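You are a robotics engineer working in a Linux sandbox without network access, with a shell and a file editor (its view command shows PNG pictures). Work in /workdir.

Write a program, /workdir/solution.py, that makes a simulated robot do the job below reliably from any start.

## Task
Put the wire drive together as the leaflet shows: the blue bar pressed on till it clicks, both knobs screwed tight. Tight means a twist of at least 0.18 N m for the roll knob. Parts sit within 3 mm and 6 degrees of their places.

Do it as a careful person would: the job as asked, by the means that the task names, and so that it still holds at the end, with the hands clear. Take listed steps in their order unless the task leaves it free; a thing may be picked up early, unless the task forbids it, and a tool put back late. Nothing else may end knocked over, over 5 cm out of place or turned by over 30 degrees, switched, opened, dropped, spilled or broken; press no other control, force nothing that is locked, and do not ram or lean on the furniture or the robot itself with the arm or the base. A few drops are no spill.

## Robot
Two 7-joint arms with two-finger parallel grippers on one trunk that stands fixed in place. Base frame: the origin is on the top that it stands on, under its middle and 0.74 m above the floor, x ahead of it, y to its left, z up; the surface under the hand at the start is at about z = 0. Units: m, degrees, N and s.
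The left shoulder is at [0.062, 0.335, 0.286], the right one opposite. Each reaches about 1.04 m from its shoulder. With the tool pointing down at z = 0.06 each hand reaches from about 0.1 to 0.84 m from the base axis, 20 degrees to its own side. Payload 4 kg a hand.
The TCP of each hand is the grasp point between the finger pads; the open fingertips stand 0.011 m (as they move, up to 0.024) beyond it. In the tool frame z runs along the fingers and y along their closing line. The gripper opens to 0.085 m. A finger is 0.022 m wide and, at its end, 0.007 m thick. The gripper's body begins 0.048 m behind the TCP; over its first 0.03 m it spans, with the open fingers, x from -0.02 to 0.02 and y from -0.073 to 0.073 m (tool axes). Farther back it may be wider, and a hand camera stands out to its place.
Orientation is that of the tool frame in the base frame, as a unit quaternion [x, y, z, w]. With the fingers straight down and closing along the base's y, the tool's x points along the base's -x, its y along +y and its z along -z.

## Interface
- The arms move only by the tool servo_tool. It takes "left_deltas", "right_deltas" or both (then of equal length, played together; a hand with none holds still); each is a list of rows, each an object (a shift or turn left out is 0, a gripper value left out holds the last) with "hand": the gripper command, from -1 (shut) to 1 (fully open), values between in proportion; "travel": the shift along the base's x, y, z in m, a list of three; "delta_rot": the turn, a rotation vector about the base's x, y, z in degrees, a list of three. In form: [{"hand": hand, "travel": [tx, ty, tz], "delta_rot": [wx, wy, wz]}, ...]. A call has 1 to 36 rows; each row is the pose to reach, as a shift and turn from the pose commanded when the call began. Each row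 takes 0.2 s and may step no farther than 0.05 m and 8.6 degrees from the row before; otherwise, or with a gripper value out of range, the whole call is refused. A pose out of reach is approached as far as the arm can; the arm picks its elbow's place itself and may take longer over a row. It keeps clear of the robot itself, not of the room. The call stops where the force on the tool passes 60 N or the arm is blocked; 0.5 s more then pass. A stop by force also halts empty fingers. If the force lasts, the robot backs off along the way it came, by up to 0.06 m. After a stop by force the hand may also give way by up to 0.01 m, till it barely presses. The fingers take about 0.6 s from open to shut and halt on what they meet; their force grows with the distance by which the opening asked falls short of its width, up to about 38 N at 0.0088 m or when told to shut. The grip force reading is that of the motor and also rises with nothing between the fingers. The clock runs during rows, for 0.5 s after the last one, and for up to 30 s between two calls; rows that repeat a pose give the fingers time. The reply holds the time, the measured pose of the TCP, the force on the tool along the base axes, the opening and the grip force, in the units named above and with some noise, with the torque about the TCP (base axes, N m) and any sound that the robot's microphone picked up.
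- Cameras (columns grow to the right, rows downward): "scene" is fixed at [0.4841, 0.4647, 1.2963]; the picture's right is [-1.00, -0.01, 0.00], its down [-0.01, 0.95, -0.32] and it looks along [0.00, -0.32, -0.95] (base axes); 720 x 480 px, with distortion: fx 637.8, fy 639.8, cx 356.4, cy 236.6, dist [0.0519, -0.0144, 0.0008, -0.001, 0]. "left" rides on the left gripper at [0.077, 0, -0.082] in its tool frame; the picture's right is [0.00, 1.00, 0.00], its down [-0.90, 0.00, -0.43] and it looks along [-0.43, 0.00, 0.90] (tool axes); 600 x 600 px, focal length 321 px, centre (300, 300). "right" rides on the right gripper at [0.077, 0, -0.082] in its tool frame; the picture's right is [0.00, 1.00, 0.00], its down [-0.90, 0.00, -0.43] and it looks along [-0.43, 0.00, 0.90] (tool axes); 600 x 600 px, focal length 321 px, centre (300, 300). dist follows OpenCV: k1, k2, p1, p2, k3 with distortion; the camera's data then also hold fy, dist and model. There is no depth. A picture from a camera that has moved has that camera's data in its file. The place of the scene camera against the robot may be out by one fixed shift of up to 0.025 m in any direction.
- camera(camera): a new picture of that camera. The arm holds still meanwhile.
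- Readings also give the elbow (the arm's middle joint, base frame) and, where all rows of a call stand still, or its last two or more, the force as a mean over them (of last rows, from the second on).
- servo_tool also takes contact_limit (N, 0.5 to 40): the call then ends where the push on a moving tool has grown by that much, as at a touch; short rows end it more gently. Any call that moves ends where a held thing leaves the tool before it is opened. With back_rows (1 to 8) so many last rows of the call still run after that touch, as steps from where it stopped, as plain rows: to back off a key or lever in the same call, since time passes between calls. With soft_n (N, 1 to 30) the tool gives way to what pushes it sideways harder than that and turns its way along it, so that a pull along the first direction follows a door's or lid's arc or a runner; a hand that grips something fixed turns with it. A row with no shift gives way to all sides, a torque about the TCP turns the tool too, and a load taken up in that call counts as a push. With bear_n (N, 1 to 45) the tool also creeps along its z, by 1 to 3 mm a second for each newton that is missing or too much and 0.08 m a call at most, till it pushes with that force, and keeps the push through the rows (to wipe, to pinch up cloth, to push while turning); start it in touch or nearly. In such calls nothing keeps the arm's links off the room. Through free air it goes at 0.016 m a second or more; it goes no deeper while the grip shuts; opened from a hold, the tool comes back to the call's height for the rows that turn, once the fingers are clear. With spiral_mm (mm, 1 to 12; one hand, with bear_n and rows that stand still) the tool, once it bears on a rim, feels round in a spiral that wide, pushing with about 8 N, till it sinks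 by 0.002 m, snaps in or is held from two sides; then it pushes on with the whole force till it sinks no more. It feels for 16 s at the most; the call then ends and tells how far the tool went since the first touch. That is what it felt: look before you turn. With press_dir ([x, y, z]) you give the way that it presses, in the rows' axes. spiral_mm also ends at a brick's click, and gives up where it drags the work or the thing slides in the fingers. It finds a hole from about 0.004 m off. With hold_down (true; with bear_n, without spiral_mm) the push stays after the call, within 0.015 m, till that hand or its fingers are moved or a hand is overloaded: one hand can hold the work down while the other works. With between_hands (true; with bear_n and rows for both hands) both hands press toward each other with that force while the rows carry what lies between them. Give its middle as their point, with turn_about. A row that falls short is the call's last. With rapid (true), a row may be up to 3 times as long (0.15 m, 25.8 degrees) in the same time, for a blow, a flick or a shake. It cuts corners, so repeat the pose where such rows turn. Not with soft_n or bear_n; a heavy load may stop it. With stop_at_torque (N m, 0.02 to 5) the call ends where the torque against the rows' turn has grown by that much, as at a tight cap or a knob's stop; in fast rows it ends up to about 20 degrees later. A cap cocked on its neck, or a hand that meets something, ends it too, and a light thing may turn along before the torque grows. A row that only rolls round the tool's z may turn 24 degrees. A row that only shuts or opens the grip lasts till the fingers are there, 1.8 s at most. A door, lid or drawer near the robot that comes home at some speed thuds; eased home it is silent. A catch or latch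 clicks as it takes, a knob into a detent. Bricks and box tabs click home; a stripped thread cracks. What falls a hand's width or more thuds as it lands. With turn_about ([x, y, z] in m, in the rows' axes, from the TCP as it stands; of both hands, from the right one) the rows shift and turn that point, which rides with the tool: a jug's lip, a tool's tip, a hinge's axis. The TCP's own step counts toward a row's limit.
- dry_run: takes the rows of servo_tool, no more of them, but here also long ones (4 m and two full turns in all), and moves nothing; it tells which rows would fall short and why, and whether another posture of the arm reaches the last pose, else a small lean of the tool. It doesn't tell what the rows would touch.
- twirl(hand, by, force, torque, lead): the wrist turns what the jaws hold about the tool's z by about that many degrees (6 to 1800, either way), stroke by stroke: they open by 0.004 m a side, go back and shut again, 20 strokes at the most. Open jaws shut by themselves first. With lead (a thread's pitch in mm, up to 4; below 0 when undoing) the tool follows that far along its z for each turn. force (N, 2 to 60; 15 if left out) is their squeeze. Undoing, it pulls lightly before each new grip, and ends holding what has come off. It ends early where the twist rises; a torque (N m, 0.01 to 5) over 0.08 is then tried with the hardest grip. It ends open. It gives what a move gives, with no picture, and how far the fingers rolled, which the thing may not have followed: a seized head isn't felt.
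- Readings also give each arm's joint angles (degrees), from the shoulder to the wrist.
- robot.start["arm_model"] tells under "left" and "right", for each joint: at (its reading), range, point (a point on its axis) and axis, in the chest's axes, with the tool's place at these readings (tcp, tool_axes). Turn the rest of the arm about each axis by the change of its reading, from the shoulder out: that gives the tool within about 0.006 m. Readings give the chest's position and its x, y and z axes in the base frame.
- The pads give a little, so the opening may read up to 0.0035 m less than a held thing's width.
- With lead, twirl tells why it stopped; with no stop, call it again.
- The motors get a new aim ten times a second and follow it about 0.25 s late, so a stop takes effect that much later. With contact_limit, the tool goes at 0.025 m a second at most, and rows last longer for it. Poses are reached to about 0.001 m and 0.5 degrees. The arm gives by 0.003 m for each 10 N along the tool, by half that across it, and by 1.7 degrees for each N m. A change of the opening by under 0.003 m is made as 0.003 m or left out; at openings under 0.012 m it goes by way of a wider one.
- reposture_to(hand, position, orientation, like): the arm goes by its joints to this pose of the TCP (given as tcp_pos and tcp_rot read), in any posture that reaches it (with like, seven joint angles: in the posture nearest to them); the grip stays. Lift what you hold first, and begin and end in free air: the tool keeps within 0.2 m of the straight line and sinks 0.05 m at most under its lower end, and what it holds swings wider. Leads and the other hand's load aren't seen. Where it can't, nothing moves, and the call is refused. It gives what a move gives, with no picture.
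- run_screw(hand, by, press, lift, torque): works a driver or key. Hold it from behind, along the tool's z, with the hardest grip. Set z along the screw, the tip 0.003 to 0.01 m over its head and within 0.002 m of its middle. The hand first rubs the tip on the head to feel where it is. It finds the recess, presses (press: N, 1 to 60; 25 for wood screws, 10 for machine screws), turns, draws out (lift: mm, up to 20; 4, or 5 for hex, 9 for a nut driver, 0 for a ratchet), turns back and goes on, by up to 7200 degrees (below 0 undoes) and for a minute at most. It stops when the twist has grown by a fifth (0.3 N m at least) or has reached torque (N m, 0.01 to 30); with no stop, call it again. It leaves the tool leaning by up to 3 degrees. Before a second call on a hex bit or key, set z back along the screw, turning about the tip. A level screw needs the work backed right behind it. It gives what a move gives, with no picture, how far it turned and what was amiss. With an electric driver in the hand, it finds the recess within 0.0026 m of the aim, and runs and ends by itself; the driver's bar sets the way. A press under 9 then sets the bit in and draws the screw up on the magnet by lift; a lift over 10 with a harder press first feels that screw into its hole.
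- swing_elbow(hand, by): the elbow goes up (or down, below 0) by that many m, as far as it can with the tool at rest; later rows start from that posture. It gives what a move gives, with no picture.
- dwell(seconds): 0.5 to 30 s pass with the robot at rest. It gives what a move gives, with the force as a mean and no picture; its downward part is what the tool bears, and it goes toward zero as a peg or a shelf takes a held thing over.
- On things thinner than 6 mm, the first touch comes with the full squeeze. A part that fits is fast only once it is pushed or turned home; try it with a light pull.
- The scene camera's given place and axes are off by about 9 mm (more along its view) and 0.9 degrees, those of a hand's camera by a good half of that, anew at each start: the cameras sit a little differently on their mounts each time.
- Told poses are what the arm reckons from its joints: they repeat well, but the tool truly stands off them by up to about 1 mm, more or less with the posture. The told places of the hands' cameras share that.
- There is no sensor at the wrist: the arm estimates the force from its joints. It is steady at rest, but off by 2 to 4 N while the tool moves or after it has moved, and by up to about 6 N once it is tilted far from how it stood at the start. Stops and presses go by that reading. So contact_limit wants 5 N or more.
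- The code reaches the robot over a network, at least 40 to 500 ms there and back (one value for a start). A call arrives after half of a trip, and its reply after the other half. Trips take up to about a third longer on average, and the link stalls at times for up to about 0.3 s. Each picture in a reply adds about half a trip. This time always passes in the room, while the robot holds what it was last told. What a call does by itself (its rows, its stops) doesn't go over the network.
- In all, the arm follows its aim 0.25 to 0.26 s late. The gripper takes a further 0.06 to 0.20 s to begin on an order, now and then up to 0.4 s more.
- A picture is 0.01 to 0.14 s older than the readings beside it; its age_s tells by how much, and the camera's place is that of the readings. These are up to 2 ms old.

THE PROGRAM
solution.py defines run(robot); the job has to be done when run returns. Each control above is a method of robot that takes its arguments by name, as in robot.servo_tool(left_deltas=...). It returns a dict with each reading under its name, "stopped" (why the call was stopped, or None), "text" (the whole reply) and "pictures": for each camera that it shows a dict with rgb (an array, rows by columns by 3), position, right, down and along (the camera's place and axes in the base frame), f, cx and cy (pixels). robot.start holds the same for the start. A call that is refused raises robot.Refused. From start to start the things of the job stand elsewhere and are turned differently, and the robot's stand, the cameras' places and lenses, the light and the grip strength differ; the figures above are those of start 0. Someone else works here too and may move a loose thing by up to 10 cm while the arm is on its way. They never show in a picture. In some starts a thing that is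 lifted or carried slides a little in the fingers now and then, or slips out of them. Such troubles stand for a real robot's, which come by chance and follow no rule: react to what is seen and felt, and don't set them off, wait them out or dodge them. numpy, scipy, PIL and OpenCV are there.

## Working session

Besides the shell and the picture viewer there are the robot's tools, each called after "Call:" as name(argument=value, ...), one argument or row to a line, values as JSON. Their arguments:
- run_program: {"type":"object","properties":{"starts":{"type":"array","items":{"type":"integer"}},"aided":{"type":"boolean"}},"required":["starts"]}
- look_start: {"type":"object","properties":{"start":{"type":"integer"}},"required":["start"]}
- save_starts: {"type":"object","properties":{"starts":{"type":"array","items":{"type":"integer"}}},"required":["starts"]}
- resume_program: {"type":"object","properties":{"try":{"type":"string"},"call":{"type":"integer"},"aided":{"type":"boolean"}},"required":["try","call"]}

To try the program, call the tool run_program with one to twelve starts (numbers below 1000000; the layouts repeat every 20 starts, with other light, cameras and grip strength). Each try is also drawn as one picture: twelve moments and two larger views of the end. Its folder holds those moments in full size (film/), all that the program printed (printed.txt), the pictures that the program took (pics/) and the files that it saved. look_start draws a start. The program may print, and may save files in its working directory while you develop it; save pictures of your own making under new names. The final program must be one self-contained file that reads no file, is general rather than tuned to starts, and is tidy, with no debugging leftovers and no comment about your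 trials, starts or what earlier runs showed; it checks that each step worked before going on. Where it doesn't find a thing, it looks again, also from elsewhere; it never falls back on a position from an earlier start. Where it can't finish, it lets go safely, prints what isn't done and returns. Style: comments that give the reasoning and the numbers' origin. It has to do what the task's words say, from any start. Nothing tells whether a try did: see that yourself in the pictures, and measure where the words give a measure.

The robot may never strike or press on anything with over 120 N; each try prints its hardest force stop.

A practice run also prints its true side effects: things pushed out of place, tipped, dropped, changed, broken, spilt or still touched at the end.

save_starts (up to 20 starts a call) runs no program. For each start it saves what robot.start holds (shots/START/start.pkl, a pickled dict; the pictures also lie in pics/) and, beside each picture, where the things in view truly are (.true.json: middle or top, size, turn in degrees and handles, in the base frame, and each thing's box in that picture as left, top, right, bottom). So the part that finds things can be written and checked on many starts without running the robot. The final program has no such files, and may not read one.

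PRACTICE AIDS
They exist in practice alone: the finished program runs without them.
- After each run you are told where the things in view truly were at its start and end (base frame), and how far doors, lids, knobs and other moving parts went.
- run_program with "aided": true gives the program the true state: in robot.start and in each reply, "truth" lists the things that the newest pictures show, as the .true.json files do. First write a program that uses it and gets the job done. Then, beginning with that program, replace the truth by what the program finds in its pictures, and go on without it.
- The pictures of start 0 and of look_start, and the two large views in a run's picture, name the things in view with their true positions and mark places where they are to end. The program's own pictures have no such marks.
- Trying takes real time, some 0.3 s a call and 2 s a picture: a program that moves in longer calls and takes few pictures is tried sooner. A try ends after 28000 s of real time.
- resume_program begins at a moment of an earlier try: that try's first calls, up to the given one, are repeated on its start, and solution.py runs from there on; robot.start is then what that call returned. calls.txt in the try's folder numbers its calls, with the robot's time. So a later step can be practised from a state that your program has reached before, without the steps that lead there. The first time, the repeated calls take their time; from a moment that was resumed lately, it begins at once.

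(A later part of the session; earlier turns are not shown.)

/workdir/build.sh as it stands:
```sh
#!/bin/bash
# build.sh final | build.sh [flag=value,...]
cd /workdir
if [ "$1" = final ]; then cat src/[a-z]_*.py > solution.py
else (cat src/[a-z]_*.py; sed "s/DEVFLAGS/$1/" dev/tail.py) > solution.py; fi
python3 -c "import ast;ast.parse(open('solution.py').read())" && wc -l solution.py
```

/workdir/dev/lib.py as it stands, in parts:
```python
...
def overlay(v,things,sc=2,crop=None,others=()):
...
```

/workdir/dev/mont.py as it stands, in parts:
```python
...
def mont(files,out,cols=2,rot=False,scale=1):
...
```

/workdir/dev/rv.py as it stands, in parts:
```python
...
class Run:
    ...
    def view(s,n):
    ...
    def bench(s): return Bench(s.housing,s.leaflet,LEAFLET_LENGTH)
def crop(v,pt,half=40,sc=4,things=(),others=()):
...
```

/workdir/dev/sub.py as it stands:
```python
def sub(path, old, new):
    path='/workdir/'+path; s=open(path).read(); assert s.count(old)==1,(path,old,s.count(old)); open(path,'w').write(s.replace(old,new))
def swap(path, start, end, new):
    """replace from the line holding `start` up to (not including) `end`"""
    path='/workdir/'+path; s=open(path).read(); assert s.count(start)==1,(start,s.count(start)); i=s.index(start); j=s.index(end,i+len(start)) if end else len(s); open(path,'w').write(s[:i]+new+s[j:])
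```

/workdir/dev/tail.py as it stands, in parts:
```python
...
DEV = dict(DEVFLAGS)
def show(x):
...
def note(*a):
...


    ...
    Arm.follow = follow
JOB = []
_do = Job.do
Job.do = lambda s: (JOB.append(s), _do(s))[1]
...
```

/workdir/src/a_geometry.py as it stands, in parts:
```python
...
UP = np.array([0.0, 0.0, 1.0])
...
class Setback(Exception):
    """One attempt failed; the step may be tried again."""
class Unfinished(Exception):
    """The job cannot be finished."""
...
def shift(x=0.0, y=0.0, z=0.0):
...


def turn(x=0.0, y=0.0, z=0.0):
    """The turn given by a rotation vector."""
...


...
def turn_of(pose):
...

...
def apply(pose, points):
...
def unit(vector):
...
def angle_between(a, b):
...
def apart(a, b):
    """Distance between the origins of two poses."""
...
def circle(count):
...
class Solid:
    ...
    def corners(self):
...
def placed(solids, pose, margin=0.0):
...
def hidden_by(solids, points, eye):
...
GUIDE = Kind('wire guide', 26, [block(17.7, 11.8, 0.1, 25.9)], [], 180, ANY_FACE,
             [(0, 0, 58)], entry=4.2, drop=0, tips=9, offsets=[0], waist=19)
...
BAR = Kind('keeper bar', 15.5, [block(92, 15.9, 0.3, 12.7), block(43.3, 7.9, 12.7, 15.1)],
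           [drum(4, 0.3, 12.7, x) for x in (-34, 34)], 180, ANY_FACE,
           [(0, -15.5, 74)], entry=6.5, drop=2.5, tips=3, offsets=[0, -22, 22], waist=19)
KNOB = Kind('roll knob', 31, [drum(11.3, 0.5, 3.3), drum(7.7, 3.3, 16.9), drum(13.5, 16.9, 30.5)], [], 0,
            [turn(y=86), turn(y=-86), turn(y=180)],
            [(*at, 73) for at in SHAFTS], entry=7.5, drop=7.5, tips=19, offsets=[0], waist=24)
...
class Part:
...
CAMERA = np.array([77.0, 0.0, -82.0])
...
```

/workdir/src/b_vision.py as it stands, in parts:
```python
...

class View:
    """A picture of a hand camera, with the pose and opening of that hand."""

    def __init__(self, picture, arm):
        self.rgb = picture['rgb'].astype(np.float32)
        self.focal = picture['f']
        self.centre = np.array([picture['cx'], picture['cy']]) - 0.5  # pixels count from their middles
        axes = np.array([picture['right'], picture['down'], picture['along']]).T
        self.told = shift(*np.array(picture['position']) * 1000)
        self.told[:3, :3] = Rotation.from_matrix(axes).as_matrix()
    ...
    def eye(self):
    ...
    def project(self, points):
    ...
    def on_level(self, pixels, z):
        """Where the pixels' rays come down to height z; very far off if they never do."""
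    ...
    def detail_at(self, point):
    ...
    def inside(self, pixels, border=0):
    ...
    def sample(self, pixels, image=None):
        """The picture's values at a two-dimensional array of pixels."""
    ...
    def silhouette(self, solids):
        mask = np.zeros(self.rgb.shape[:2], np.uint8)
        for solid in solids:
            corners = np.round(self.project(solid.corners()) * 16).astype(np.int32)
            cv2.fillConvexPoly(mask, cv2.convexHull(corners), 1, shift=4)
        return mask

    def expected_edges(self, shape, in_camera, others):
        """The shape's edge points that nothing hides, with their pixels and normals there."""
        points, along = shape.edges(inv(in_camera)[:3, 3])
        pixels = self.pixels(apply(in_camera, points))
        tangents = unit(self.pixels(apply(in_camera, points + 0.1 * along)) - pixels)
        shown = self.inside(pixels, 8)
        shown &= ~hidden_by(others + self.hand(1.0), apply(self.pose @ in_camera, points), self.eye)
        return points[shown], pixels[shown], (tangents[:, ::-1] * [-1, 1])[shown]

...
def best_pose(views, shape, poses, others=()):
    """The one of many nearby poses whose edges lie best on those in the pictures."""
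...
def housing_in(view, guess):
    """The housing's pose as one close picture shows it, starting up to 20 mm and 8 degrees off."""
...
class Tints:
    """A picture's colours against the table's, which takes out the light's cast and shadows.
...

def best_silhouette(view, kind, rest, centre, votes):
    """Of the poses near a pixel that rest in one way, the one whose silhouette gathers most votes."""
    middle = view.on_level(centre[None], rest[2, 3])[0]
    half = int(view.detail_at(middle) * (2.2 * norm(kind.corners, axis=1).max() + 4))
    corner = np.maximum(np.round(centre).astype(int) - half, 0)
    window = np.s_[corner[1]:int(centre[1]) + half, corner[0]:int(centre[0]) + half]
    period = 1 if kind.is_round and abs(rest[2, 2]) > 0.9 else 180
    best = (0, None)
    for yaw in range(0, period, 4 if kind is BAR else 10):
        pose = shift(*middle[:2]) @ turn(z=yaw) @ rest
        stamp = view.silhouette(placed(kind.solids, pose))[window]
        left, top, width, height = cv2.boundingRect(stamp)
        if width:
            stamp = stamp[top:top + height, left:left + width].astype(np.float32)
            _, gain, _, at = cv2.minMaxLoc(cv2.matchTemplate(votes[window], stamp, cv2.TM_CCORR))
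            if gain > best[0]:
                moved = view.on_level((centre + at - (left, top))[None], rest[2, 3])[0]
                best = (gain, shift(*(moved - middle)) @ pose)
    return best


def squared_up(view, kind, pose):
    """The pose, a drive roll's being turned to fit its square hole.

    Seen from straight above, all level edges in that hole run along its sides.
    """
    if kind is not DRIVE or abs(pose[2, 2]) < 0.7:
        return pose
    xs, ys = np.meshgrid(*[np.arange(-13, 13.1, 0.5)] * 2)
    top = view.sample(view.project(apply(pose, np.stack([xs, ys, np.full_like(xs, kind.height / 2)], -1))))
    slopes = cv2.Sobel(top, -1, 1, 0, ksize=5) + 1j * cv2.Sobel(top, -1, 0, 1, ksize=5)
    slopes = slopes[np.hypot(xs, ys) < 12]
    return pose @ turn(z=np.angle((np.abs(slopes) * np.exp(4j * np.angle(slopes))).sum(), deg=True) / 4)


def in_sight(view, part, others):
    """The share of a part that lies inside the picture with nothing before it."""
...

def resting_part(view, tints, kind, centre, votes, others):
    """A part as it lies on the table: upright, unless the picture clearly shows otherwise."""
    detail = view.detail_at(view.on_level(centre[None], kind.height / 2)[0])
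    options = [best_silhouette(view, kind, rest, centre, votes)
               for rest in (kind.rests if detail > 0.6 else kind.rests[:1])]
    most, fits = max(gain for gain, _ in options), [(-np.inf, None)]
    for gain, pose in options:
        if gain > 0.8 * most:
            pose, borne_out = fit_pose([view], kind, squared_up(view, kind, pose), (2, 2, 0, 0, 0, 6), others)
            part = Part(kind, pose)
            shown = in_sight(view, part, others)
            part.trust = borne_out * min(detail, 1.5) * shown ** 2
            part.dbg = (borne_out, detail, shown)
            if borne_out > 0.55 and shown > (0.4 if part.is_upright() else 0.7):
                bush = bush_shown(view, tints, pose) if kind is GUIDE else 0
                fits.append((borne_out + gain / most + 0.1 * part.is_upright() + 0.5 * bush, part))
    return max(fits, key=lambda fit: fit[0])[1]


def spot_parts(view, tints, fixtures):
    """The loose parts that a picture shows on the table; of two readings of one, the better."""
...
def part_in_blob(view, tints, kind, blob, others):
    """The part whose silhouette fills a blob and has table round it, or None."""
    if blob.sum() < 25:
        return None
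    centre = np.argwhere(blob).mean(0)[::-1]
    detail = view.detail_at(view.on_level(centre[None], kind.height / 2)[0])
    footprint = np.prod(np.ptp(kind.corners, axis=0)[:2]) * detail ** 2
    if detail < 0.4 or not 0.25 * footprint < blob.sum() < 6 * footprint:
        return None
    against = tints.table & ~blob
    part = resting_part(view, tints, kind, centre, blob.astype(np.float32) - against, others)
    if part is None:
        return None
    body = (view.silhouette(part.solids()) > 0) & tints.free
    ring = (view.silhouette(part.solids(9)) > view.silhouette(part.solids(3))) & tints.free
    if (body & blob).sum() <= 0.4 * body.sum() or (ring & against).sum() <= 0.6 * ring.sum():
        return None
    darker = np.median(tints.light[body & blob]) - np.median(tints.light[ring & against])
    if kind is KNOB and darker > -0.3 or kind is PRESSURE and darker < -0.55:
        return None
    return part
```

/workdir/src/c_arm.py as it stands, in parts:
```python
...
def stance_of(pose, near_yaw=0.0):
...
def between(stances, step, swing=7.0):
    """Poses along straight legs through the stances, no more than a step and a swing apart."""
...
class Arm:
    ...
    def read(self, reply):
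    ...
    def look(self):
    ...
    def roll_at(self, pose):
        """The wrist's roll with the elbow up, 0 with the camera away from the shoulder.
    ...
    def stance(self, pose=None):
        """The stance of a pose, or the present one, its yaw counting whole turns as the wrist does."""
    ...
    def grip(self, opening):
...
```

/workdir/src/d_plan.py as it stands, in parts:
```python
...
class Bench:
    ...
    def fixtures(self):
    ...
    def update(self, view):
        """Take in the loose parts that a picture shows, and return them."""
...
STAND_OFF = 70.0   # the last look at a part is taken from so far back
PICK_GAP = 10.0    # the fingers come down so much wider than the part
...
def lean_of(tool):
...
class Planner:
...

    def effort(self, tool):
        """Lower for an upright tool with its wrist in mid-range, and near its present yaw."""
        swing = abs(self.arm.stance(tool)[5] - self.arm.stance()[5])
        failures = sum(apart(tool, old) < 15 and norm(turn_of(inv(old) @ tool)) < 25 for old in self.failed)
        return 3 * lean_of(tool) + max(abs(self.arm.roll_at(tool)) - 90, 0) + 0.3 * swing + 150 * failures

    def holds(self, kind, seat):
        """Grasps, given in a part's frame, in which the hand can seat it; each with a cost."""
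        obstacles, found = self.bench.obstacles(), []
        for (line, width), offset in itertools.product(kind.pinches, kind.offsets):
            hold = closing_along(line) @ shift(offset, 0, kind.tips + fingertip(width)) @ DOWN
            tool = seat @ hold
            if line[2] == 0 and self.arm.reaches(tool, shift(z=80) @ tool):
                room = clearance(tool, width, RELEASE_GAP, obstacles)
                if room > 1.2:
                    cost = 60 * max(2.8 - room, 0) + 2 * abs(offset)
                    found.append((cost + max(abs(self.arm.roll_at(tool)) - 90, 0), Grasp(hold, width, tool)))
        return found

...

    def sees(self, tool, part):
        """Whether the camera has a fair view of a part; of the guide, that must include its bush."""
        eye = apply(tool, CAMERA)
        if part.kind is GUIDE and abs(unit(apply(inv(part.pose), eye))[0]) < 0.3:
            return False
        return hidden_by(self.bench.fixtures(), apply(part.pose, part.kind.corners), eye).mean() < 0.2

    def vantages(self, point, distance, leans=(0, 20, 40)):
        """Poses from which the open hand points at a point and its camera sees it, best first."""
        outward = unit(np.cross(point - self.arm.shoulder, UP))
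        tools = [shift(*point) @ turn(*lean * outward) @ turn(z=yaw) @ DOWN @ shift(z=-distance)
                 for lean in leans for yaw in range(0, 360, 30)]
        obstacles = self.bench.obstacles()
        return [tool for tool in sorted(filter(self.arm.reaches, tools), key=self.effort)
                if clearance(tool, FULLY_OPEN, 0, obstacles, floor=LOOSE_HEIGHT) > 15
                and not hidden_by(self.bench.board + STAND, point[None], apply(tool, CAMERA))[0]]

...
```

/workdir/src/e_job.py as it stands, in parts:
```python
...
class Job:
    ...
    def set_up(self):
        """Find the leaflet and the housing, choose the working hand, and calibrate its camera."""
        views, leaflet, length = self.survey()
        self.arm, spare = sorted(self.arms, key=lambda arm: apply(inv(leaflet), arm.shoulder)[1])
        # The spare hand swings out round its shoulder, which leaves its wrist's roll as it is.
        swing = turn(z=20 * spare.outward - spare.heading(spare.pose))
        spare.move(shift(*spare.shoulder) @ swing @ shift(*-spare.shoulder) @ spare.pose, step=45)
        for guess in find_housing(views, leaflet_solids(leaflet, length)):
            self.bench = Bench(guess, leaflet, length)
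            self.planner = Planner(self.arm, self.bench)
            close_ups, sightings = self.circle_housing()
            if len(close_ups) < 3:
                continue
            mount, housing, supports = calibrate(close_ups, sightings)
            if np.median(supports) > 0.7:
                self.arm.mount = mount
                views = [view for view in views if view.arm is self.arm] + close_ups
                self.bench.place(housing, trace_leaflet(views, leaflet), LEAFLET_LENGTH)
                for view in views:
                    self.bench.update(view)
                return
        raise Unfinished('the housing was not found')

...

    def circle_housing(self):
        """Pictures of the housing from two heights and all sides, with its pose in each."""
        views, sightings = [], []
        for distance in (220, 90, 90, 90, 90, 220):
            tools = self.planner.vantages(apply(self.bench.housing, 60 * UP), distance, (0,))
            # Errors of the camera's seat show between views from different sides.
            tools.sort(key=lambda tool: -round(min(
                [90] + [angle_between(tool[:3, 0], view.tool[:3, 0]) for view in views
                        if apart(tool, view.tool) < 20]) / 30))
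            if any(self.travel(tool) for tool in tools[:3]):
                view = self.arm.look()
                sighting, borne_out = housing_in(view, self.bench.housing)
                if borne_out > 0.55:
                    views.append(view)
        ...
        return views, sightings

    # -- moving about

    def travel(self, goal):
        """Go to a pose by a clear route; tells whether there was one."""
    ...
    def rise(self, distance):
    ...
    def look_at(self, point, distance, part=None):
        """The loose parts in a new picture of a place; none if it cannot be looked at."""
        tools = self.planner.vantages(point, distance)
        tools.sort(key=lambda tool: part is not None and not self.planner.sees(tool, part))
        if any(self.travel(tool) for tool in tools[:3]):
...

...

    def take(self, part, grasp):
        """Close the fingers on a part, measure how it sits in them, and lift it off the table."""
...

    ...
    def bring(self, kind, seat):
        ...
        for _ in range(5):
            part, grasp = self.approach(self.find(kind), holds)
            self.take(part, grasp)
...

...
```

```bash
cd /workdir && cat > /tmp/e.py <<'EOF'
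exec(open('/workdir/dev/sub.py').read())
swap('src/b_vision.py','def best_silhouette(','def squared_up(','''def best_silhouette(view, kind, rest, middle, votes):
    """Of the poses near a point that rest in one way, the one whose silhouette gathers most votes.

    Votes and silhouettes are cast on the point's level, where a shift hardly changes their shape.
    """
    def cast(points):
        rays = points - view.eye
        return view.eye + rays * (middle[2] - view.eye[2]) / np.minimum(rays[:, 2:], -1)

    cell, radius = 1 / view.detail_at(middle), norm(kind.corners, axis=1).max()
    ticks = np.arange(-2.5 * radius - 4, 2.5 * radius + 4, cell)
    level = middle + np.stack([*np.meshgrid(ticks, ticks), np.zeros((len(ticks),) * 2)], -1)
    pixels = view.project(level)
    votes = view.sample(pixels, votes) * view.inside(pixels)
    start = view.on_level(view.project(middle[None]), rest[2, 3])[0]
    period = 1 if kind.is_round and abs(rest[2, 2]) > 0.9 else 180
    best = (0, None)
    for yaw in range(0, period, 4 if kind is BAR else 10):
        pose = shift(*start[:2]) @ turn(z=yaw) @ rest
        stamp = filled([(cast(solid.corners()) - level[0, 0])[:, :2] / cell
                        for solid in placed(kind.solids, pose)], votes.shape)
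        left, top, width, height = cv2.boundingRect(stamp)
        if width:
            stamp = stamp[top:top + height, left:left + width].astype(np.float32)
            _, gain, _, at = cv2.minMaxLoc(cv2.matchTemplate(votes, stamp, cv2.TM_CCORR))
            if gain > best[0]:
                moved = np.subtract(at, (left, top)) * cell * (view.eye - start)[2] / (view.eye - middle)[2]
                best = (gain, shift(*moved) @ pose)
    return best


''')
sub('src/b_vision.py','''class View:
''','''def filled(outlines, size):
    """A mask of the convex hulls of several sets of pixels."""
    mask = np.zeros(size, np.uint8)
    for outline in outlines:
        cv2.fillConvexPoly(mask, cv2.convexHull(np.round(outline * 16).astype(np.int32)), 1, shift=4)
    return mask


class View:
''')
swap('src/b_vision.py','        mask = np.zeros(self.rgb.shape[:2], np.uint8)','    def expected_edges','''        return filled([self.project(solid.corners()) for solid in solids], self.rgb.shape[:2])

''')
sub('src/b_vision.py','''def resting_part(view, tints, kind, centre, votes, others):''','''def resting_part(view, tints, kind, middle, votes, others):''')
sub('src/b_vision.py','''    detail = view.detail_at(view.on_level(centre[None], kind.height / 2)[0])
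    options = [best_silhouette(view, kind, rest, centre, votes)''','''    detail = view.detail_at(middle)
    options = [best_silhouette(view, kind, rest, middle, votes)''')
sub('src/b_vision.py','''    centre = np.argwhere(blob).mean(0)[::-1]
    detail = view.detail_at(view.on_level(centre[None], kind.height / 2)[0])
''','''    middle = view.on_level(np.argwhere(blob).mean(0)[None, ::-1], kind.height / 2)[0]
    detail = view.detail_at(middle)
''')
sub('src/b_vision.py','''kind, centre, blob.astype''','''kind, middle, blob.astype''')
EOF
python3 /tmp/e.py; cat > dev/t_k.py <<'EOF'
exec(open('/workdir/dev/rv.py').read())
np.set_printoptions(precision=2)
_f=fit_pose
def fit_pose(v,k,p,*a,**kw):
    r=_f(v,k,p,*a,**kw); print('   ',k.name,p[:3,3].round(1),'->',r[0][:3,3].round(1),turn_of(r[0]).round(),round(r[1],2),'shown',round(in_sight(v[0],Part(k,r[0]),fix),2)); return r
T=[]
for a in sys.argv[1:]:
    d,ns=a.split(':'); r=Run(d); fix=r.bench().fixtures()
    for n in map(int,ns.split(',')):
        v=r.view(n); print(d,n); P=spot_parts(v,Tints(v,fix),fix); print([(p.kind.name,p.pose[:3,3].round(1)) for p in P])
        T.append(overlay(v,[(p.kind,p.pose) for p in P],1))
mont(T,'pics/t.png',3)
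EOF
python3 dev/t_k.py 019_start2:261 019_start5:211,186,198
```

```text
019_start2 261
    pressure roll [561.1   6.    6. ] -> [563.5   5.    6. ] [ 0. -0. -0.] 0.45 shown 0.79
    pressure roll [567.7   1.3  15. ] -> [567.3   1.8  15. ] [-104.   38.  104.] 0.32 shown 1.0
    roll knob [236.8 -39.6  15.5] -> [237.2 -40.1  15.5] [0. 0. 0.] 0.27 shown 0.57
    roll knob [221.2 -40.7  13.4] -> [221.2 -41.1  13.4] [-5. 86.  5.] 0.28 shown 0.54
    roll knob [230.8 -39.4  13.4] -> [230.6 -40.4  13.4] [  0. -86.   0.] 0.21 shown 0.58
    roll knob [564.7   3.   15.5] -> [566.2   2.4  15.5] [ 0. -0.  0.] 0.49 shown 0.89
    roll knob [560.1   6.9  13.4] -> [559.1   7.5  13.4] [ 99. -38. 106.] 0.35 shown 0.46
    roll knob [562.9   4.9  15.5] -> [560.9   6.4  15.5] [ -0. 180.  -0.] 0.29 shown 0.71
[]
019_start5 211
    wire guide [ 131.4 -499.1   13. ] -> [ 127.1 -498.7   13. ] [-0.  0. -5.] 0.75 shown 1.0
    pressure roll [ 413.9 -172.7    6. ] -> [ 412.9 -167.4    6. ] [-0. -0.  0.] 0.67 shown 1.0
    keeper bar [278.6  76.7   7.8] -> [278.9  76.9   7.8] [-0.  0. 66.] 0.37 shown 1.0
    keeper bar [279.7  77.3   8. ] -> [278.5  77.    8. ] [79. 51. 51.] 0.77 shown 1.0
    keeper bar [277.7  76.8   8. ] -> [278.2  77.2   7.9] [-78. -53.  53.] 0.44 shown 1.0
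    keeper bar [279.1  78.    7.7] -> [279.1  78.8   7.7] [150.  99.  -0.] 0.31 shown 1.0
    roll knob [ 589.5 -547.8   15.5] -> [ 588.2 -548.7   15.5] [-0.  0. -0.] 0.43 shown 0.42
    roll knob [ 405.4 -128.3   13.4] -> [ 405.5 -126.5   13.4] [-84.  53.  90.] 0.73 shown 0.89
    roll knob [ 403.1 -127.2   13.4] -> [ 403.1 -125.    13.4] [ 82. -55.  88.] 0.62 shown 0.76
    roll knob [347.6  16.5  13.4] -> [348.1  18.4  13.4] [-42.  78.  45.] 0.52 shown 0.36
    roll knob [349.5  20.2  13.4] -> [349.8  20.   13.4] [ 39. -80.  41.] 0.35 shown 0.42
[('keeper bar', array([278.5,  77. ,   8. ])), ('roll knob', array([ 405.5, -126.5,   13.4]))]
019_start5 186
    drive roll [-104.6 -747.7    6. ] -> [-105.4 -746.8    6. ] [  0.   0. -35.] 0.27 shown 1.0
    pressure roll [ 625.4 -692.2    6. ] -> [ 629.1 -690.3    6. ] [ 0. -0. -0.] 0.27 shown 1.0
    keeper bar [ 289.2 -314.5    7.8] -> [ 288.8 -313.8    7.8] [ 0. -0. 88.] 0.92 shown 1.0
    keeper bar [ 289.8 -310.4    8. ] -> [ 288.5 -311.2    8. ] [70. 68. 68.] 0.55 shown 1.0
    keeper bar [ 288.7 -310.4    8. ] -> [ 289.4 -311.3    7.9] [-70. -68.  68.] 0.47 shown 1.0
    keeper bar [ 288.7 -311.2    7.7] -> [ 288.7 -311.7    7.7] [-130. -125.   -0.] 0.82 shown 1.0
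    roll knob [ 317.  -693.2   13.4] -> [ 315.6 -693.7   13.4] [-27.  83.  29.] 0.54 shown 1.0
    roll knob [ 317.  -693.2   13.4] -> [ 316.3 -693.4   13.4] [108. -26. 116.] 0.44 shown 1.0
    roll knob [ 319.8 -683.3   15.5] -> [ 317.4 -683.3   15.5] [   0. -180.   -0.] 0.49 shown 1.0
    roll knob [ 601.8 -652.2   15.5] -> [ 603.4 -650.6   15.5] [-0.  0.  0.] 0.35 shown 1.0
    roll knob [ 260.5 -661.3   15.5] -> [ 259.1 -662.9   15.5] [0. 0. 0.] 0.22 shown 1.0
    roll knob [ 263.2 -670.8   13.4] -> [ 261.7 -670.2   13.4] [-83.  54.  89.] 0.3 shown 1.0
    roll knob [ 261.5 -670.8   13.4] -> [ 260.5 -670.8   13.4] [ 90. -47.  97.] 0.46 shown 1.0
    roll knob [ 260.5 -661.3   15.5] -> [ 261.  -661.1   15.5] [  0. 180.  -0.] 0.38 shown 1.0
[('keeper bar', array([ 288.8, -313.8,    7.8]))]
019_start5 198
    keeper bar [249.3 157.3   7.8] -> [249.3 157.4   7.8] [  0.  -0. 100.] 0.99 shown 1.0
    keeper bar [249.3 159.2   8. ] -> [248.7 157.8   7.9] [64. 77. 77.] 0.63 shown 1.0
    keeper bar [248.7 159.2   8. ] -> [250.1 157.9   7.9] [-64. -77.  77.] 0.54 shown 1.0
    keeper bar [248.7 159.1   7.7] -> [249.  158.1   7.7] [-116. -138.   -0.] 0.82 shown 1.0
    roll knob [ 75.9 -64.4  15.5] -> [ 75.4 -63.4  15.5] [-0. -0.  0.] 0.31 shown 0.44
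    roll knob [ 75.1 -67.2  13.4] -> [ 73.3 -67.1  13.4] [-37.  80.  39.] 0.3 shown 0.42
    roll knob [ 76.3 -66.   13.4] -> [ 75.2 -65.4  13.4] [ 43. -78.  47.] 0.4 shown 0.41
[('keeper bar', array([249.3, 157.4,   7.8]))]
```

View /workdir/pics/t.png

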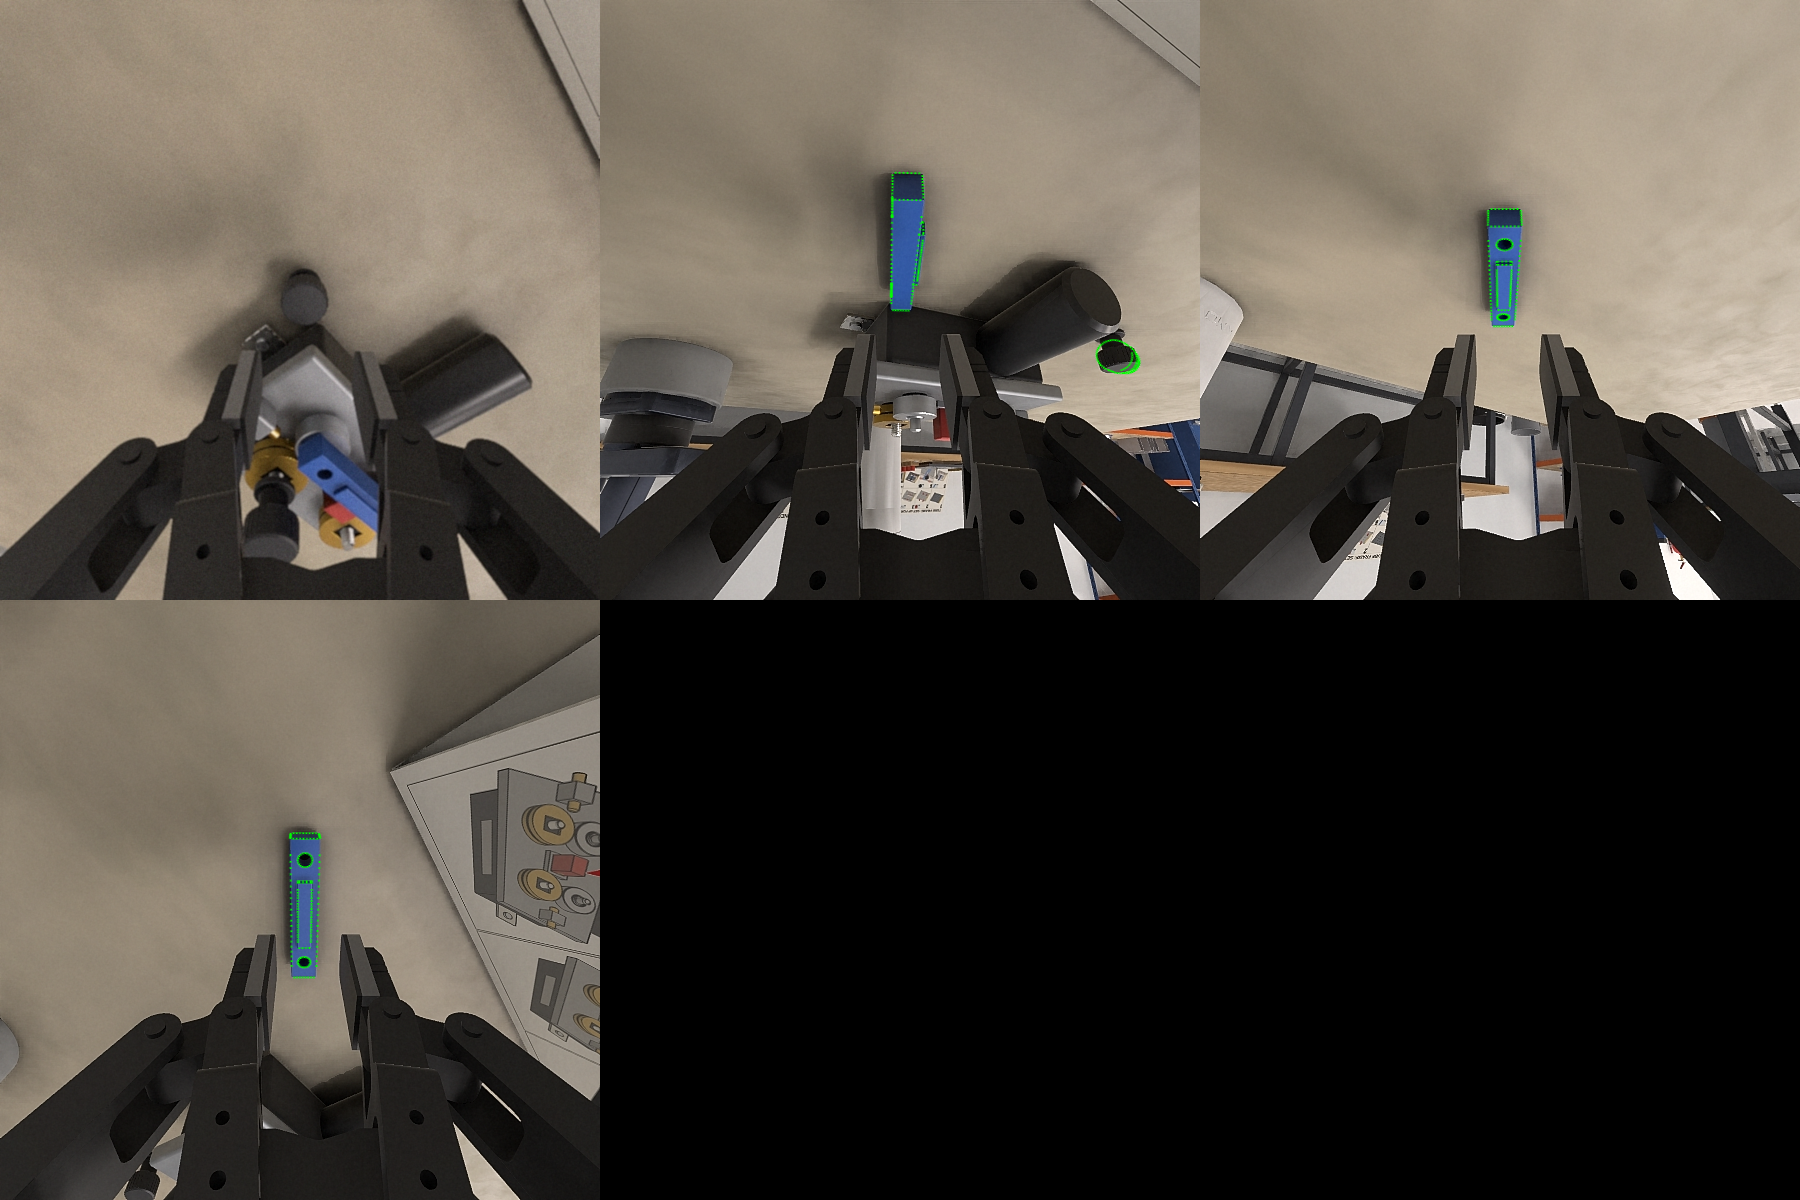

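```bash
cd /workdir && cat > /tmp/e.py <<'EOF'
exec(open('/workdir/dev/sub.py').read())
sub('src/b_vision.py','''    part = resting_part(view, tints, kind, middle, blob.astype(np.float32) - against, others)
''','''    # A black flank mirrors the table and looks like a deep shadow, so such pixels have no vote.
    votes = blob - against * np.clip(2 * tints.light + 1.6, 0, 1)
    part = resting_part(view, tints, kind, middle, votes, others)
''')
sub('src/b_vision.py','''    if detail < 0.4 or not 0.25''','''    is_grazing = unit(view.eye - middle)[2] < 0.35
    if detail < 0.4 or is_grazing or not 0.25''')
EOF
python3 /tmp/e.py; python3 dev/t_k.py 019_start2:261; cat dev/t_spot.py
```

```text
019_start2 261
    pressure roll [563.1   4.7   6. ] -> [563.6   5.    6. ] [-0. -0. -0.] 0.46 shown 0.79
    pressure roll [568.3   1.3  15. ] -> [567.7   1.5  15. ] [-105.   37.  105.] 0.3 shown 1.0
    roll knob [238.1 -39.6  15.5] -> [238.6 -40.   15.5] [ 0.  0. -0.] 0.24 shown 0.58
    roll knob [221.2 -40.7  13.4] -> [221.2 -41.1  13.4] [-5. 86.  5.] 0.28 shown 0.54
    roll knob [230.8 -39.4  13.4] -> [230.6 -40.4  13.4] [  0. -86.   0.] 0.21 shown 0.58
    roll knob [569.1  -0.1  15.5] -> [569.7  -1.3  15.5] [-0.  0.  0.] 0.45 shown 0.97
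    roll knob [569.6   0.6  13.4] -> [570.3   1.6  13.4] [-109.   25.  117.] 0.32 shown 0.95
    roll knob [560.1   5.6  13.4] -> [558.7   6.1  13.4] [109. -24. 117.] 0.45 shown 0.51
    roll knob [564.1   3.7  15.5] -> [564.4   1.7  15.5] [ -0. 180.  -0.] 0.28 shown 0.88
[]
exec(open('/workdir/dev/rv.py').read())
np.set_printoptions(precision=2)
S=pickle.load(open('/tmp/survey.pkl','rb')); tiles=[]; R=[]
for i in map(int,sys.argv[1:]) if len(sys.argv)>1 else range(20):
    V=[v for v in views_of(survey(i)) if (v.arm.side=='right')==(i in(4,5))]; lp,ll,H=S[i]; T=[t for t in truth(i) if t[0]!='leaflet']
    fix=leaflet_solids(lp@shift(10),ll)+placed(HOUSING.solids,H,4)+STAND; hit=np.zeros(len(T),int); fp=[]; t0=time.time()
    for v in V:
        P=spot_parts(v,Tints(v,fix),fix)
        for p in P:
            m=[k for k,t in enumerate(T) if t[0]==p.kind.name and norm(t[1][:2]-p.pose[:2,3])<20]
            R.append((p.kind.name,bool(m),*p.dbg))
            if m: hit[m[0]]+=1
            else: fp.append((p.kind.name,p.pose[:2,3].round(),np.array(p.dbg))); tiles.append(overlay(v,[(p.kind,p.pose)],3,(p.pose[:3,3],240)))
    print(i,hit,'FP',fp,round(time.time()-t0,1))
if tiles: mont(tiles,'pics/t.png',6)
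for k in KINDS:
    A=np.array([r[2:] for r in R if r[0]==k.name and r[1]]); print(k.name,len(A)); print(np.percentile(A,[0,5,50,100],axis=0))
```

```bash
cd /workdir && cat > dev/t_k2.py <<'EOF'
exec(open('/workdir/dev/rv.py').read())
np.set_printoptions(precision=2)
r=Run('019_start2'); fix=r.bench().fixtures(); v=r.view(261)
p=shift(569.1,-0.1,15.5)
q=best_pose([v],KNOB,[shift(x,y)@p for x in range(-4,5) for y in range(-4,5)],fix); print(q[:3,3])
f,s=fit_pose([v],KNOB,q,(2,2,0,0,0,6),fix); print(f[:3,3],s)
g,s=fit_pose([v],KNOB,shift(571.8,-2,15.5),(2,2,0,0,0,6),fix); print(g[:3,3],s)
mont([crop(v,g[:3,3],50,4),crop(v,g[:3,3],50,4,[(KNOB,f)],fix),crop(v,g[:3,3],50,4,[(KNOB,g)],fix)],'pics/t.png',3)
EOF
python3 dev/t_k2.py
```

```text
[572.1  -2.1  15.5]
[571.82  -2.21  15.5 ] 0.826530612244898
[571.81  -2.21  15.5 ] 0.826530612244898
```

View /workdir/pics/t.png

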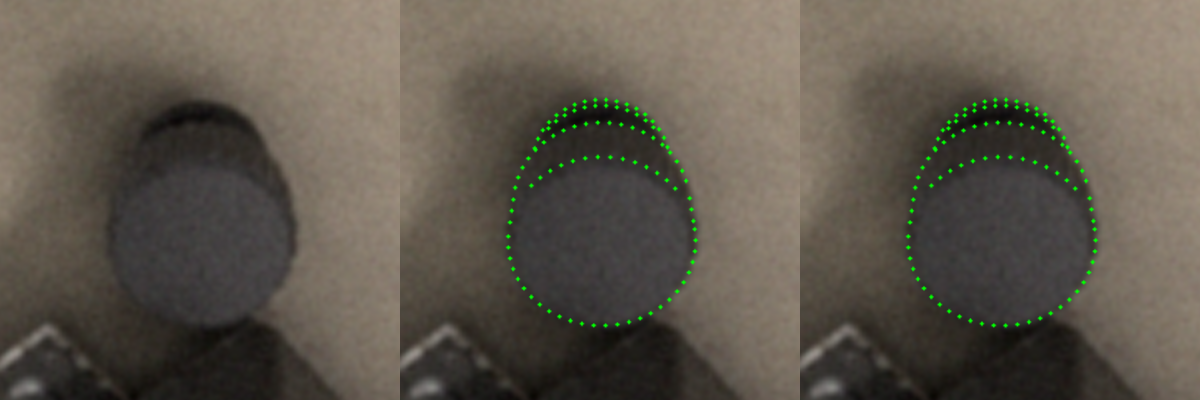

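```bash
cd /workdir && cat > /tmp/e.py <<'EOF'
exec(open('/workdir/dev/sub.py').read())
sub('src/b_vision.py','''            pose, borne_out = fit_pose([view], kind, squared_up(view, kind, pose), (2, 2, 0, 0, 0, 6), others)
''','''            pose = best_pose([view], kind, [shift(x, y) @ pose for x in range(-4, 5) for y in range(-4, 5)], others)
            pose, borne_out = fit_pose([view], kind, squared_up(view, kind, pose), (2, 2, 0, 0, 0, 6), others)
''')
EOF
python3 /tmp/e.py; python3 dev/t_k.py 019_start2:261 | tail -1; (python3 dev/t_spot.py > /tmp/spot.txt 2>&1; cp pics/t.png pics/t1.png) & python3 dev/t_spot2.py 018_start7 018_start12 018_start4 017_start12 | tail -60; wait; cat /tmp/spot.txt | cut -c1-200
```

```text
[('roll knob', array([571.8,  -2.2,  15.5]))]
018_start7 34 keeper bar [343. -49.   8.] 138 [0.97 0.74 1.  ]
018_start7 143 roll knob [375. -75.  16.] 0 [0.9 1.7 1. ]
018_start7 146 roll knob [376. -75.  16.] 0 [0.88 1.65 1.  ]
018_start7 149 roll knob [376. -75.  15.] -3 [0.84 2.34 0.91]
  off 18 wire guide [ 0.87  0.78  1.   -1.44 -2.71 -5.47]
  off 24 drive roll [ 0.81  1.37  0.42 -1.14 -0.77 30.24]
  off 31 wire guide [ 0.77  0.98  1.   -1.5  -1.72 -7.02]
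  off 34 keeper bar [ 0.85  0.59  1.   -2.46  4.35 -0.13]
018_start12 62 drive roll [ 175. -175.    6.] 20 [0.98 1.67 1.  ]
  off 76 pressure roll [ 0.62  1.18  0.5   7.19 -1.24  0.  ]
018_start12 80 drive roll [ 175. -175.    6.] 20 [0.91 1.71 1.  ]
018_start12 83 drive roll [ 175. -176.    6.] 20 [0.8  2.54 0.85]
  off 100 pressure roll [0.65 1.2  0.5  8.41 1.3  0.  ]
018_start12 118 pressure roll [374. -75.   6.] 9 [0.93 1.65 1.  ]
018_start12 121 pressure roll [374. -76.   6.] 7 [0.95 1.67 1.  ]
018_start12 145 keeper bar [ 175. -175.    8.] 80 [0.85 1.77 1.  ]
018_start12 148 keeper bar [ 176. -175.    8.] 80 [0.92 1.63 1.  ]
018_start12 151 keeper bar [ 176. -174.    8.] 79 [0.71 2.34 1.  ]
018_start12 252 roll knob [374. -76.  15.] 0 [0.92 1.69 1.  ]
018_start12 255 roll knob [375. -76.  16.] 0 [0.88 1.65 1.  ]
018_start12 258 roll knob [375. -76.  15.] 4 [0.76 2.3  0.92]
018_start4 27 pressure roll [ 152. -104.   15.] 14 [0.62 1.11 0.75]
018_start4 109 pressure roll [250. 150.   6.] -2 [0.99 1.6  1.  ]
018_start4 112 pressure roll [250. 150.   6.] -1 [0.95 1.61 1.  ]
018_start4 115 pressure roll [250. 150.   6.] 6 [0.98 2.31 0.77]
  off 24 drive roll [ 0.92  1.37  0.42 -0.54  0.63 32.2 ]
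  off 43 drive roll [ 0.94  0.69  0.42 -3.31  1.18 23.91]
017_start12 67 drive roll [ 174. -175.    6.] 20 [0.96 1.67 1.  ]
017_start12 77 drive roll [ 173. -177.    6.] 21 [1.   0.78 0.67]
017_start12 80 drive roll [ 174. -176.    6.] 20 [0.94 1.72 1.  ]
017_start12 83 drive roll [ 175. -177.    6.] 20 [0.87 2.56 0.83]
  off 91 pressure roll [0.57 1.17 0.48 7.62 0.57 0.  ]
  off 94 pressure roll [0.77 0.89 0.42 8.12 1.22 0.  ]
wire guide 26
[[ 0.61  0.78  0.5  -1.87 -2.71 -7.02]
 [ 0.96  1.2   1.   -0.49  0.02 -0.67]
 [ 1.    2.5   1.    0.67  1.32  2.5 ]]
drive roll 65
[[ 0.81  0.67  0.42 -3.31 -1.82 -2.67]
 [ 0.97  1.14  1.   -0.54  0.11 -0.24]
 [ 1.    2.59  1.    1.25  3.2  32.2 ]]
pressure roll 104
[[ 0.57  0.74  0.42 -2.92 -2.31  0.  ]
 [ 0.92  1.18  1.   -0.27  0.52  0.  ]
 [ 1.    2.92  1.    8.41  2.32  0.  ]]
keeper bar 27
[[ 0.76  0.59  0.5  -3.37 -1.48 -1.58]
 [ 0.94  1.21  0.88 -1.34  0.31  0.14]
 [ 1.    3.01  1.    0.15  4.35  0.93]]
roll knob 82
[[ 0.62  0.63  0.46 -3.84 -2.86  0.  ]
 [ 0.85  1.25  1.   -0.65  0.1   0.  ]
 [ 0.94  3.2   1.    1.16  2.29  0.  ]]
0 [2 3 1 3 2 1 2 3] FP [] 4.5
1 [1 2 2 3 3 3 3 1] FP [] 3.9
2 [3 3 2 3 3 3 3 1] FP [] 4.1
3 [3 3 3 3 3 3 2 2] FP [] 4.0
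4 [2 3 3 1 2 0 2 3] FP [] 4.4
5 [2 1 2 1 2 1 3 2] FP [] 3.9
6 [3 2 2 3 2 3 3 3] FP [] 4.0
7 [3 3 1 2 3 2 1 2] FP [] 3.5
8 [3 3 2 2 1 3 2 3] FP [] 4.4
9 [3 2 3 3 3 2 2 2] FP [] 3.9
10 [3 3 3 3 3 3 2 2] FP [] 3.6
11 [3 3 1 2 3 2 3 3] FP [] 3.7
12 [2 2 2 3 3 2 3 2] FP [] 3.7
13 [3 3 2 1 3 3 3 2] FP [('pressure roll', array([ 305., -171.]), array([0.92, 0.55, 1.  ]))] 3.9
14 [3 3 2 2 3 3 3 2] FP [] 3.9
15 [1 1 3 2 1 1 1 2] FP [('drive roll', array([721., 107.]), array([1.  , 0.54, 1.  ])), ('pressure roll', array([683.,  -0.]), array([0.98, 0.54, 1.  ])), ('drive roll', array([718., 107.]), array([0
16 [3 0 3 3 2 3 2 2] FP [] 4.3
17 [3 3 3 2 2 2 3 2] FP [] 4.2
18 [3 3 3 2 1 3 3 2] FP [] 4.4
19 [3 3 2 2 2 3 1 2] FP [] 3.5
wire guide 47
[[0.78 0.43 0.5 ]
 [0.85 0.46 0.88]
 [0.98 0.57 1.  ]
 [1.   0.68 1.  ]]
drive roll 97
[[0.71 0.43 0.67]
 [0.92 0.45 0.93]
 [0.99 0.61 1.  ]
 [1.   0.69 1.  ]]
pressure roll 95
[[0.65 0.41 0.42]
 [0.89 0.47 0.64]
 [0.97 0.6  1.  ]
 [1.   0.69 1.  ]]
keeper bar 43
[[0.63 0.54 0.5 ]
 [0.75 0.57 0.5 ]
 [0.91 0.64 1.  ]
 [1.   0.69 1.  ]]
roll knob 93
[[0.7  0.45 0.41]
 [0.79 0.47 0.6 ]
 [0.9  0.6  1.  ]
 [1.   0.7  1.  ]]
```

```bash
cd /workdir && cat > /tmp/e.py <<'EOF'
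exec(open('/workdir/dev/sub.py').read())
swap('src/d_plan.py','    def sees(self, tool, part):','    def vantages(','''    def sight(self, tool, part):
        """How good a view the camera has of a part, up to 1; of the guide, it should include the bush."""
        eye = apply(tool, CAMERA)
        is_side_on = part.kind is GUIDE and abs(unit(apply(inv(part.pose), eye))[0]) < 0.3
        hidden = hidden_by(self.bench.fixtures(), apply(part.pose, 0.8 * part.kind.skin), eye)
        return 1 - hidden.mean() - 0.25 * is_side_on - 0.3 * self.failures(tool)

''')
sub('src/d_plan.py','''    def effort(self, tool):''','''    def failures(self, tool):
        return sum(apart(tool, old) < 15 and norm(turn_of(inv(old) @ tool)) < 25 for old in self.failed)

    def effort(self, tool):''')
swap('src/d_plan.py','        failures = sum(apart','    def holds(','''        roll = abs(self.arm.roll_at(tool))
        return 3 * lean_of(tool) + max(roll - 90, 0) + 0.3 * swing + 150 * self.failures(tool)

''')
swap('src/e_job.py','    def circle_housing(self):','    # -- moving about','''    def circle(self, point, distances):
        """Pictures of a point from these heights over it, from sides as different as can be."""
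        views = []
        for distance in distances:
            tools = self.planner.vantages(point, distance, (0,))
            tools.sort(key=lambda tool: -round(min(
                [90] + [angle_between(tool[:3, 0], view.tool[:3, 0]) for view in views
                        if apart(tool, view.tool) < 20]) / 30))
            if any(self.travel(tool) for tool in tools[:3]):
                views.append(self.arm.look())
        return views

''')
sub('src/e_job.py','''            close_ups, sightings = self.circle_housing()
''','''            # Errors of the camera's seat show between views from different sides and heights.
            close_ups, sightings = [], []
            for view in self.circle(apply(guess, 60 * UP), (220, 90, 90, 90, 90, 220)):
                sighting, borne_out = housing_in(view, guess)
                if borne_out > 0.55:
                    close_ups.append(view)
                    sightings.append(sighting)
''')
swap('src/e_job.py','        tools.sort(key=lambda tool: part is not None','    def take(','''        if part:
            tools.sort(key=lambda tool: -round(5 * self.planner.sight(tool, part)))
        if any(self.travel(tool) for tool in tools[:3]):
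            return self.bench.update(self.arm.look())
        return []

    # -- taking a part

    def known(self, kind):
        """The loose parts of a kind, those nearest to the housing first."""
        return sorted((part for part in self.bench.loose if part.kind is kind),
                      key=lambda part: apart(part.pose, self.bench.housing))

    def search(self, kind):
        """Look for missing parts of a kind: over the table, outward from the hand and the housing."""
        places = [np.array([x, y, 0.0]) for x in range(100, 1000, 200) for y in range(-400, 500, 200)]
        while places and not self.known(kind):
            places.sort(key=lambda place: norm(place - self.arm.pose[:3, 3])
                        + norm(place - self.bench.housing[:3, 3]))
            self.look_at(places.pop(0), 200)

    def find(self, kind, holds):
        """The part of that kind to take next."""
        self.search(kind)
        known = self.known(kind)
        if not known:
            raise Unfinished(f'no {kind.name} was found')
        return next((part for part in known if self.planner.grasp(part, holds)), known[0])

    def confirm(self, part, seen):
        """The part as a close picture has just shown it; someone may have moved it."""
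        if part in self.bench.loose:
            self.bench.loose.remove(part)
        same = [new for new in seen if new.kind is part.kind and apart(new.pose, part.pose) < 120]
        if not same:
            self.planner.failed.append(self.arm.pose)
            raise Setback(f'the {part.kind.name} is not where it was')
        return min(same, key=lambda new: apart(new.pose, part.pose))

    def approach(self, part, holds):
        """Bring the open hand over a part, and plan the grasp anew on what it sees on the way."""
        is_confirmed = False
        for _ in range(6):
            grasp = self.planner.grasp(part, holds)
            stand_off = grasp and grasp.tool @ shift(z=-STAND_OFF)
            is_in_view = grasp and self.planner.sight(stand_off, part) > 0.8
            if not is_confirmed and not is_in_view:
                part, is_confirmed = self.confirm(part, self.look_at(part.pose[:3, 3], 90, part)), True
                continue
            if grasp is None:
                break
            self.arm.grip(grasp.width + PICK_GAP)
            left = inv(self.arm.pose) @ stand_off
            if is_confirmed and norm(left[:3, 3]) < 15 and norm(turn_of(left)) < 25:
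                return part, grasp
            if not self.travel(stand_off):
                self.planner.failed.append(grasp.tool)
            elif is_in_view:
                part, is_confirmed = self.confirm(part, self.bench.update(self.arm.look())), True
            else:
                return part, grasp
        raise Setback(f'no way to take the {part.kind.name} was found')

''')
sub('src/e_job.py','self.approach(self.find(kind), holds)','self.approach(self.find(kind, holds), holds)')
sub('dev/tail.py','''JOB = []
''','''if DEV.get('litter'):
    # test harness: drop one chosen part over the housing until it stays there, picture it, and stop
    _follow2, _rng2, _n = Arm.follow, np.random.default_rng(int(time.time() * 1000)), [0]
    _step = int(_rng2.choice(DEV['litter']))
    def follow2(s, stances, step, **o):
        job = JOB[0]
        if job.load and step == 30 and len(job.steps) <= 8 - _step and stances[-1][2] > 100 and norm(stances[-1][:2] - job.bench.housing[:2, 3]) < 70 and _n[0] < DEV.get('most', 99):
            _n[0] += 1
            poses = between(stances, step); far = np.array([norm(p[:2, 3] - stances[-1][:2]) for p in poses]); k = int(np.argmax(far <= _rng2.uniform(8, 60))) + 1
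            if k > 30: _follow2(s, [s.stance()] + [stance_of(p, s.stance()[5]) for p in poses[:k - 20]], 29); poses = poses[k - 20:]; k = 20
            rows = s.rows(poses[:k] + [poses[min(k, len(poses) - 1)]])
            rows[s.side + '_deltas'][-2]['hand'] = rows[s.side + '_deltas'][-1]['hand'] = 0.2
            s.read(s.robot.servo_tool(**rows)); s.grip(0); note('DROPPED', show(s.pose))
            if DEV.get('collect'):
                kind = job.load.kind; job.load = None; job.rise(50); s.grip(85); note('COLLECT', kind.name, len(job.steps))
                for v in job.circle(apply(job.bench.housing, 60 * UP), (110,) * 4): job.bench.update(v)
                if len(job.known(kind)) < sum(k is kind for k, _ in job.steps): raise Unfinished('collected')
                raise Setback('landed on the table')
            return False
        return _follow2(s, stances, step, **o)
    Arm.follow = follow2
JOB = []
''')
EOF
python3 /tmp/e.py; ./build.sh "noscrew=1,litter=[0,1,2,3,4,5,6,7],collect=1"; rm -rf runs/017*; df -h . | tail -1
```

```text
1746 solution.py
/dev/vda        252G  2.5G   79G   4% /
```

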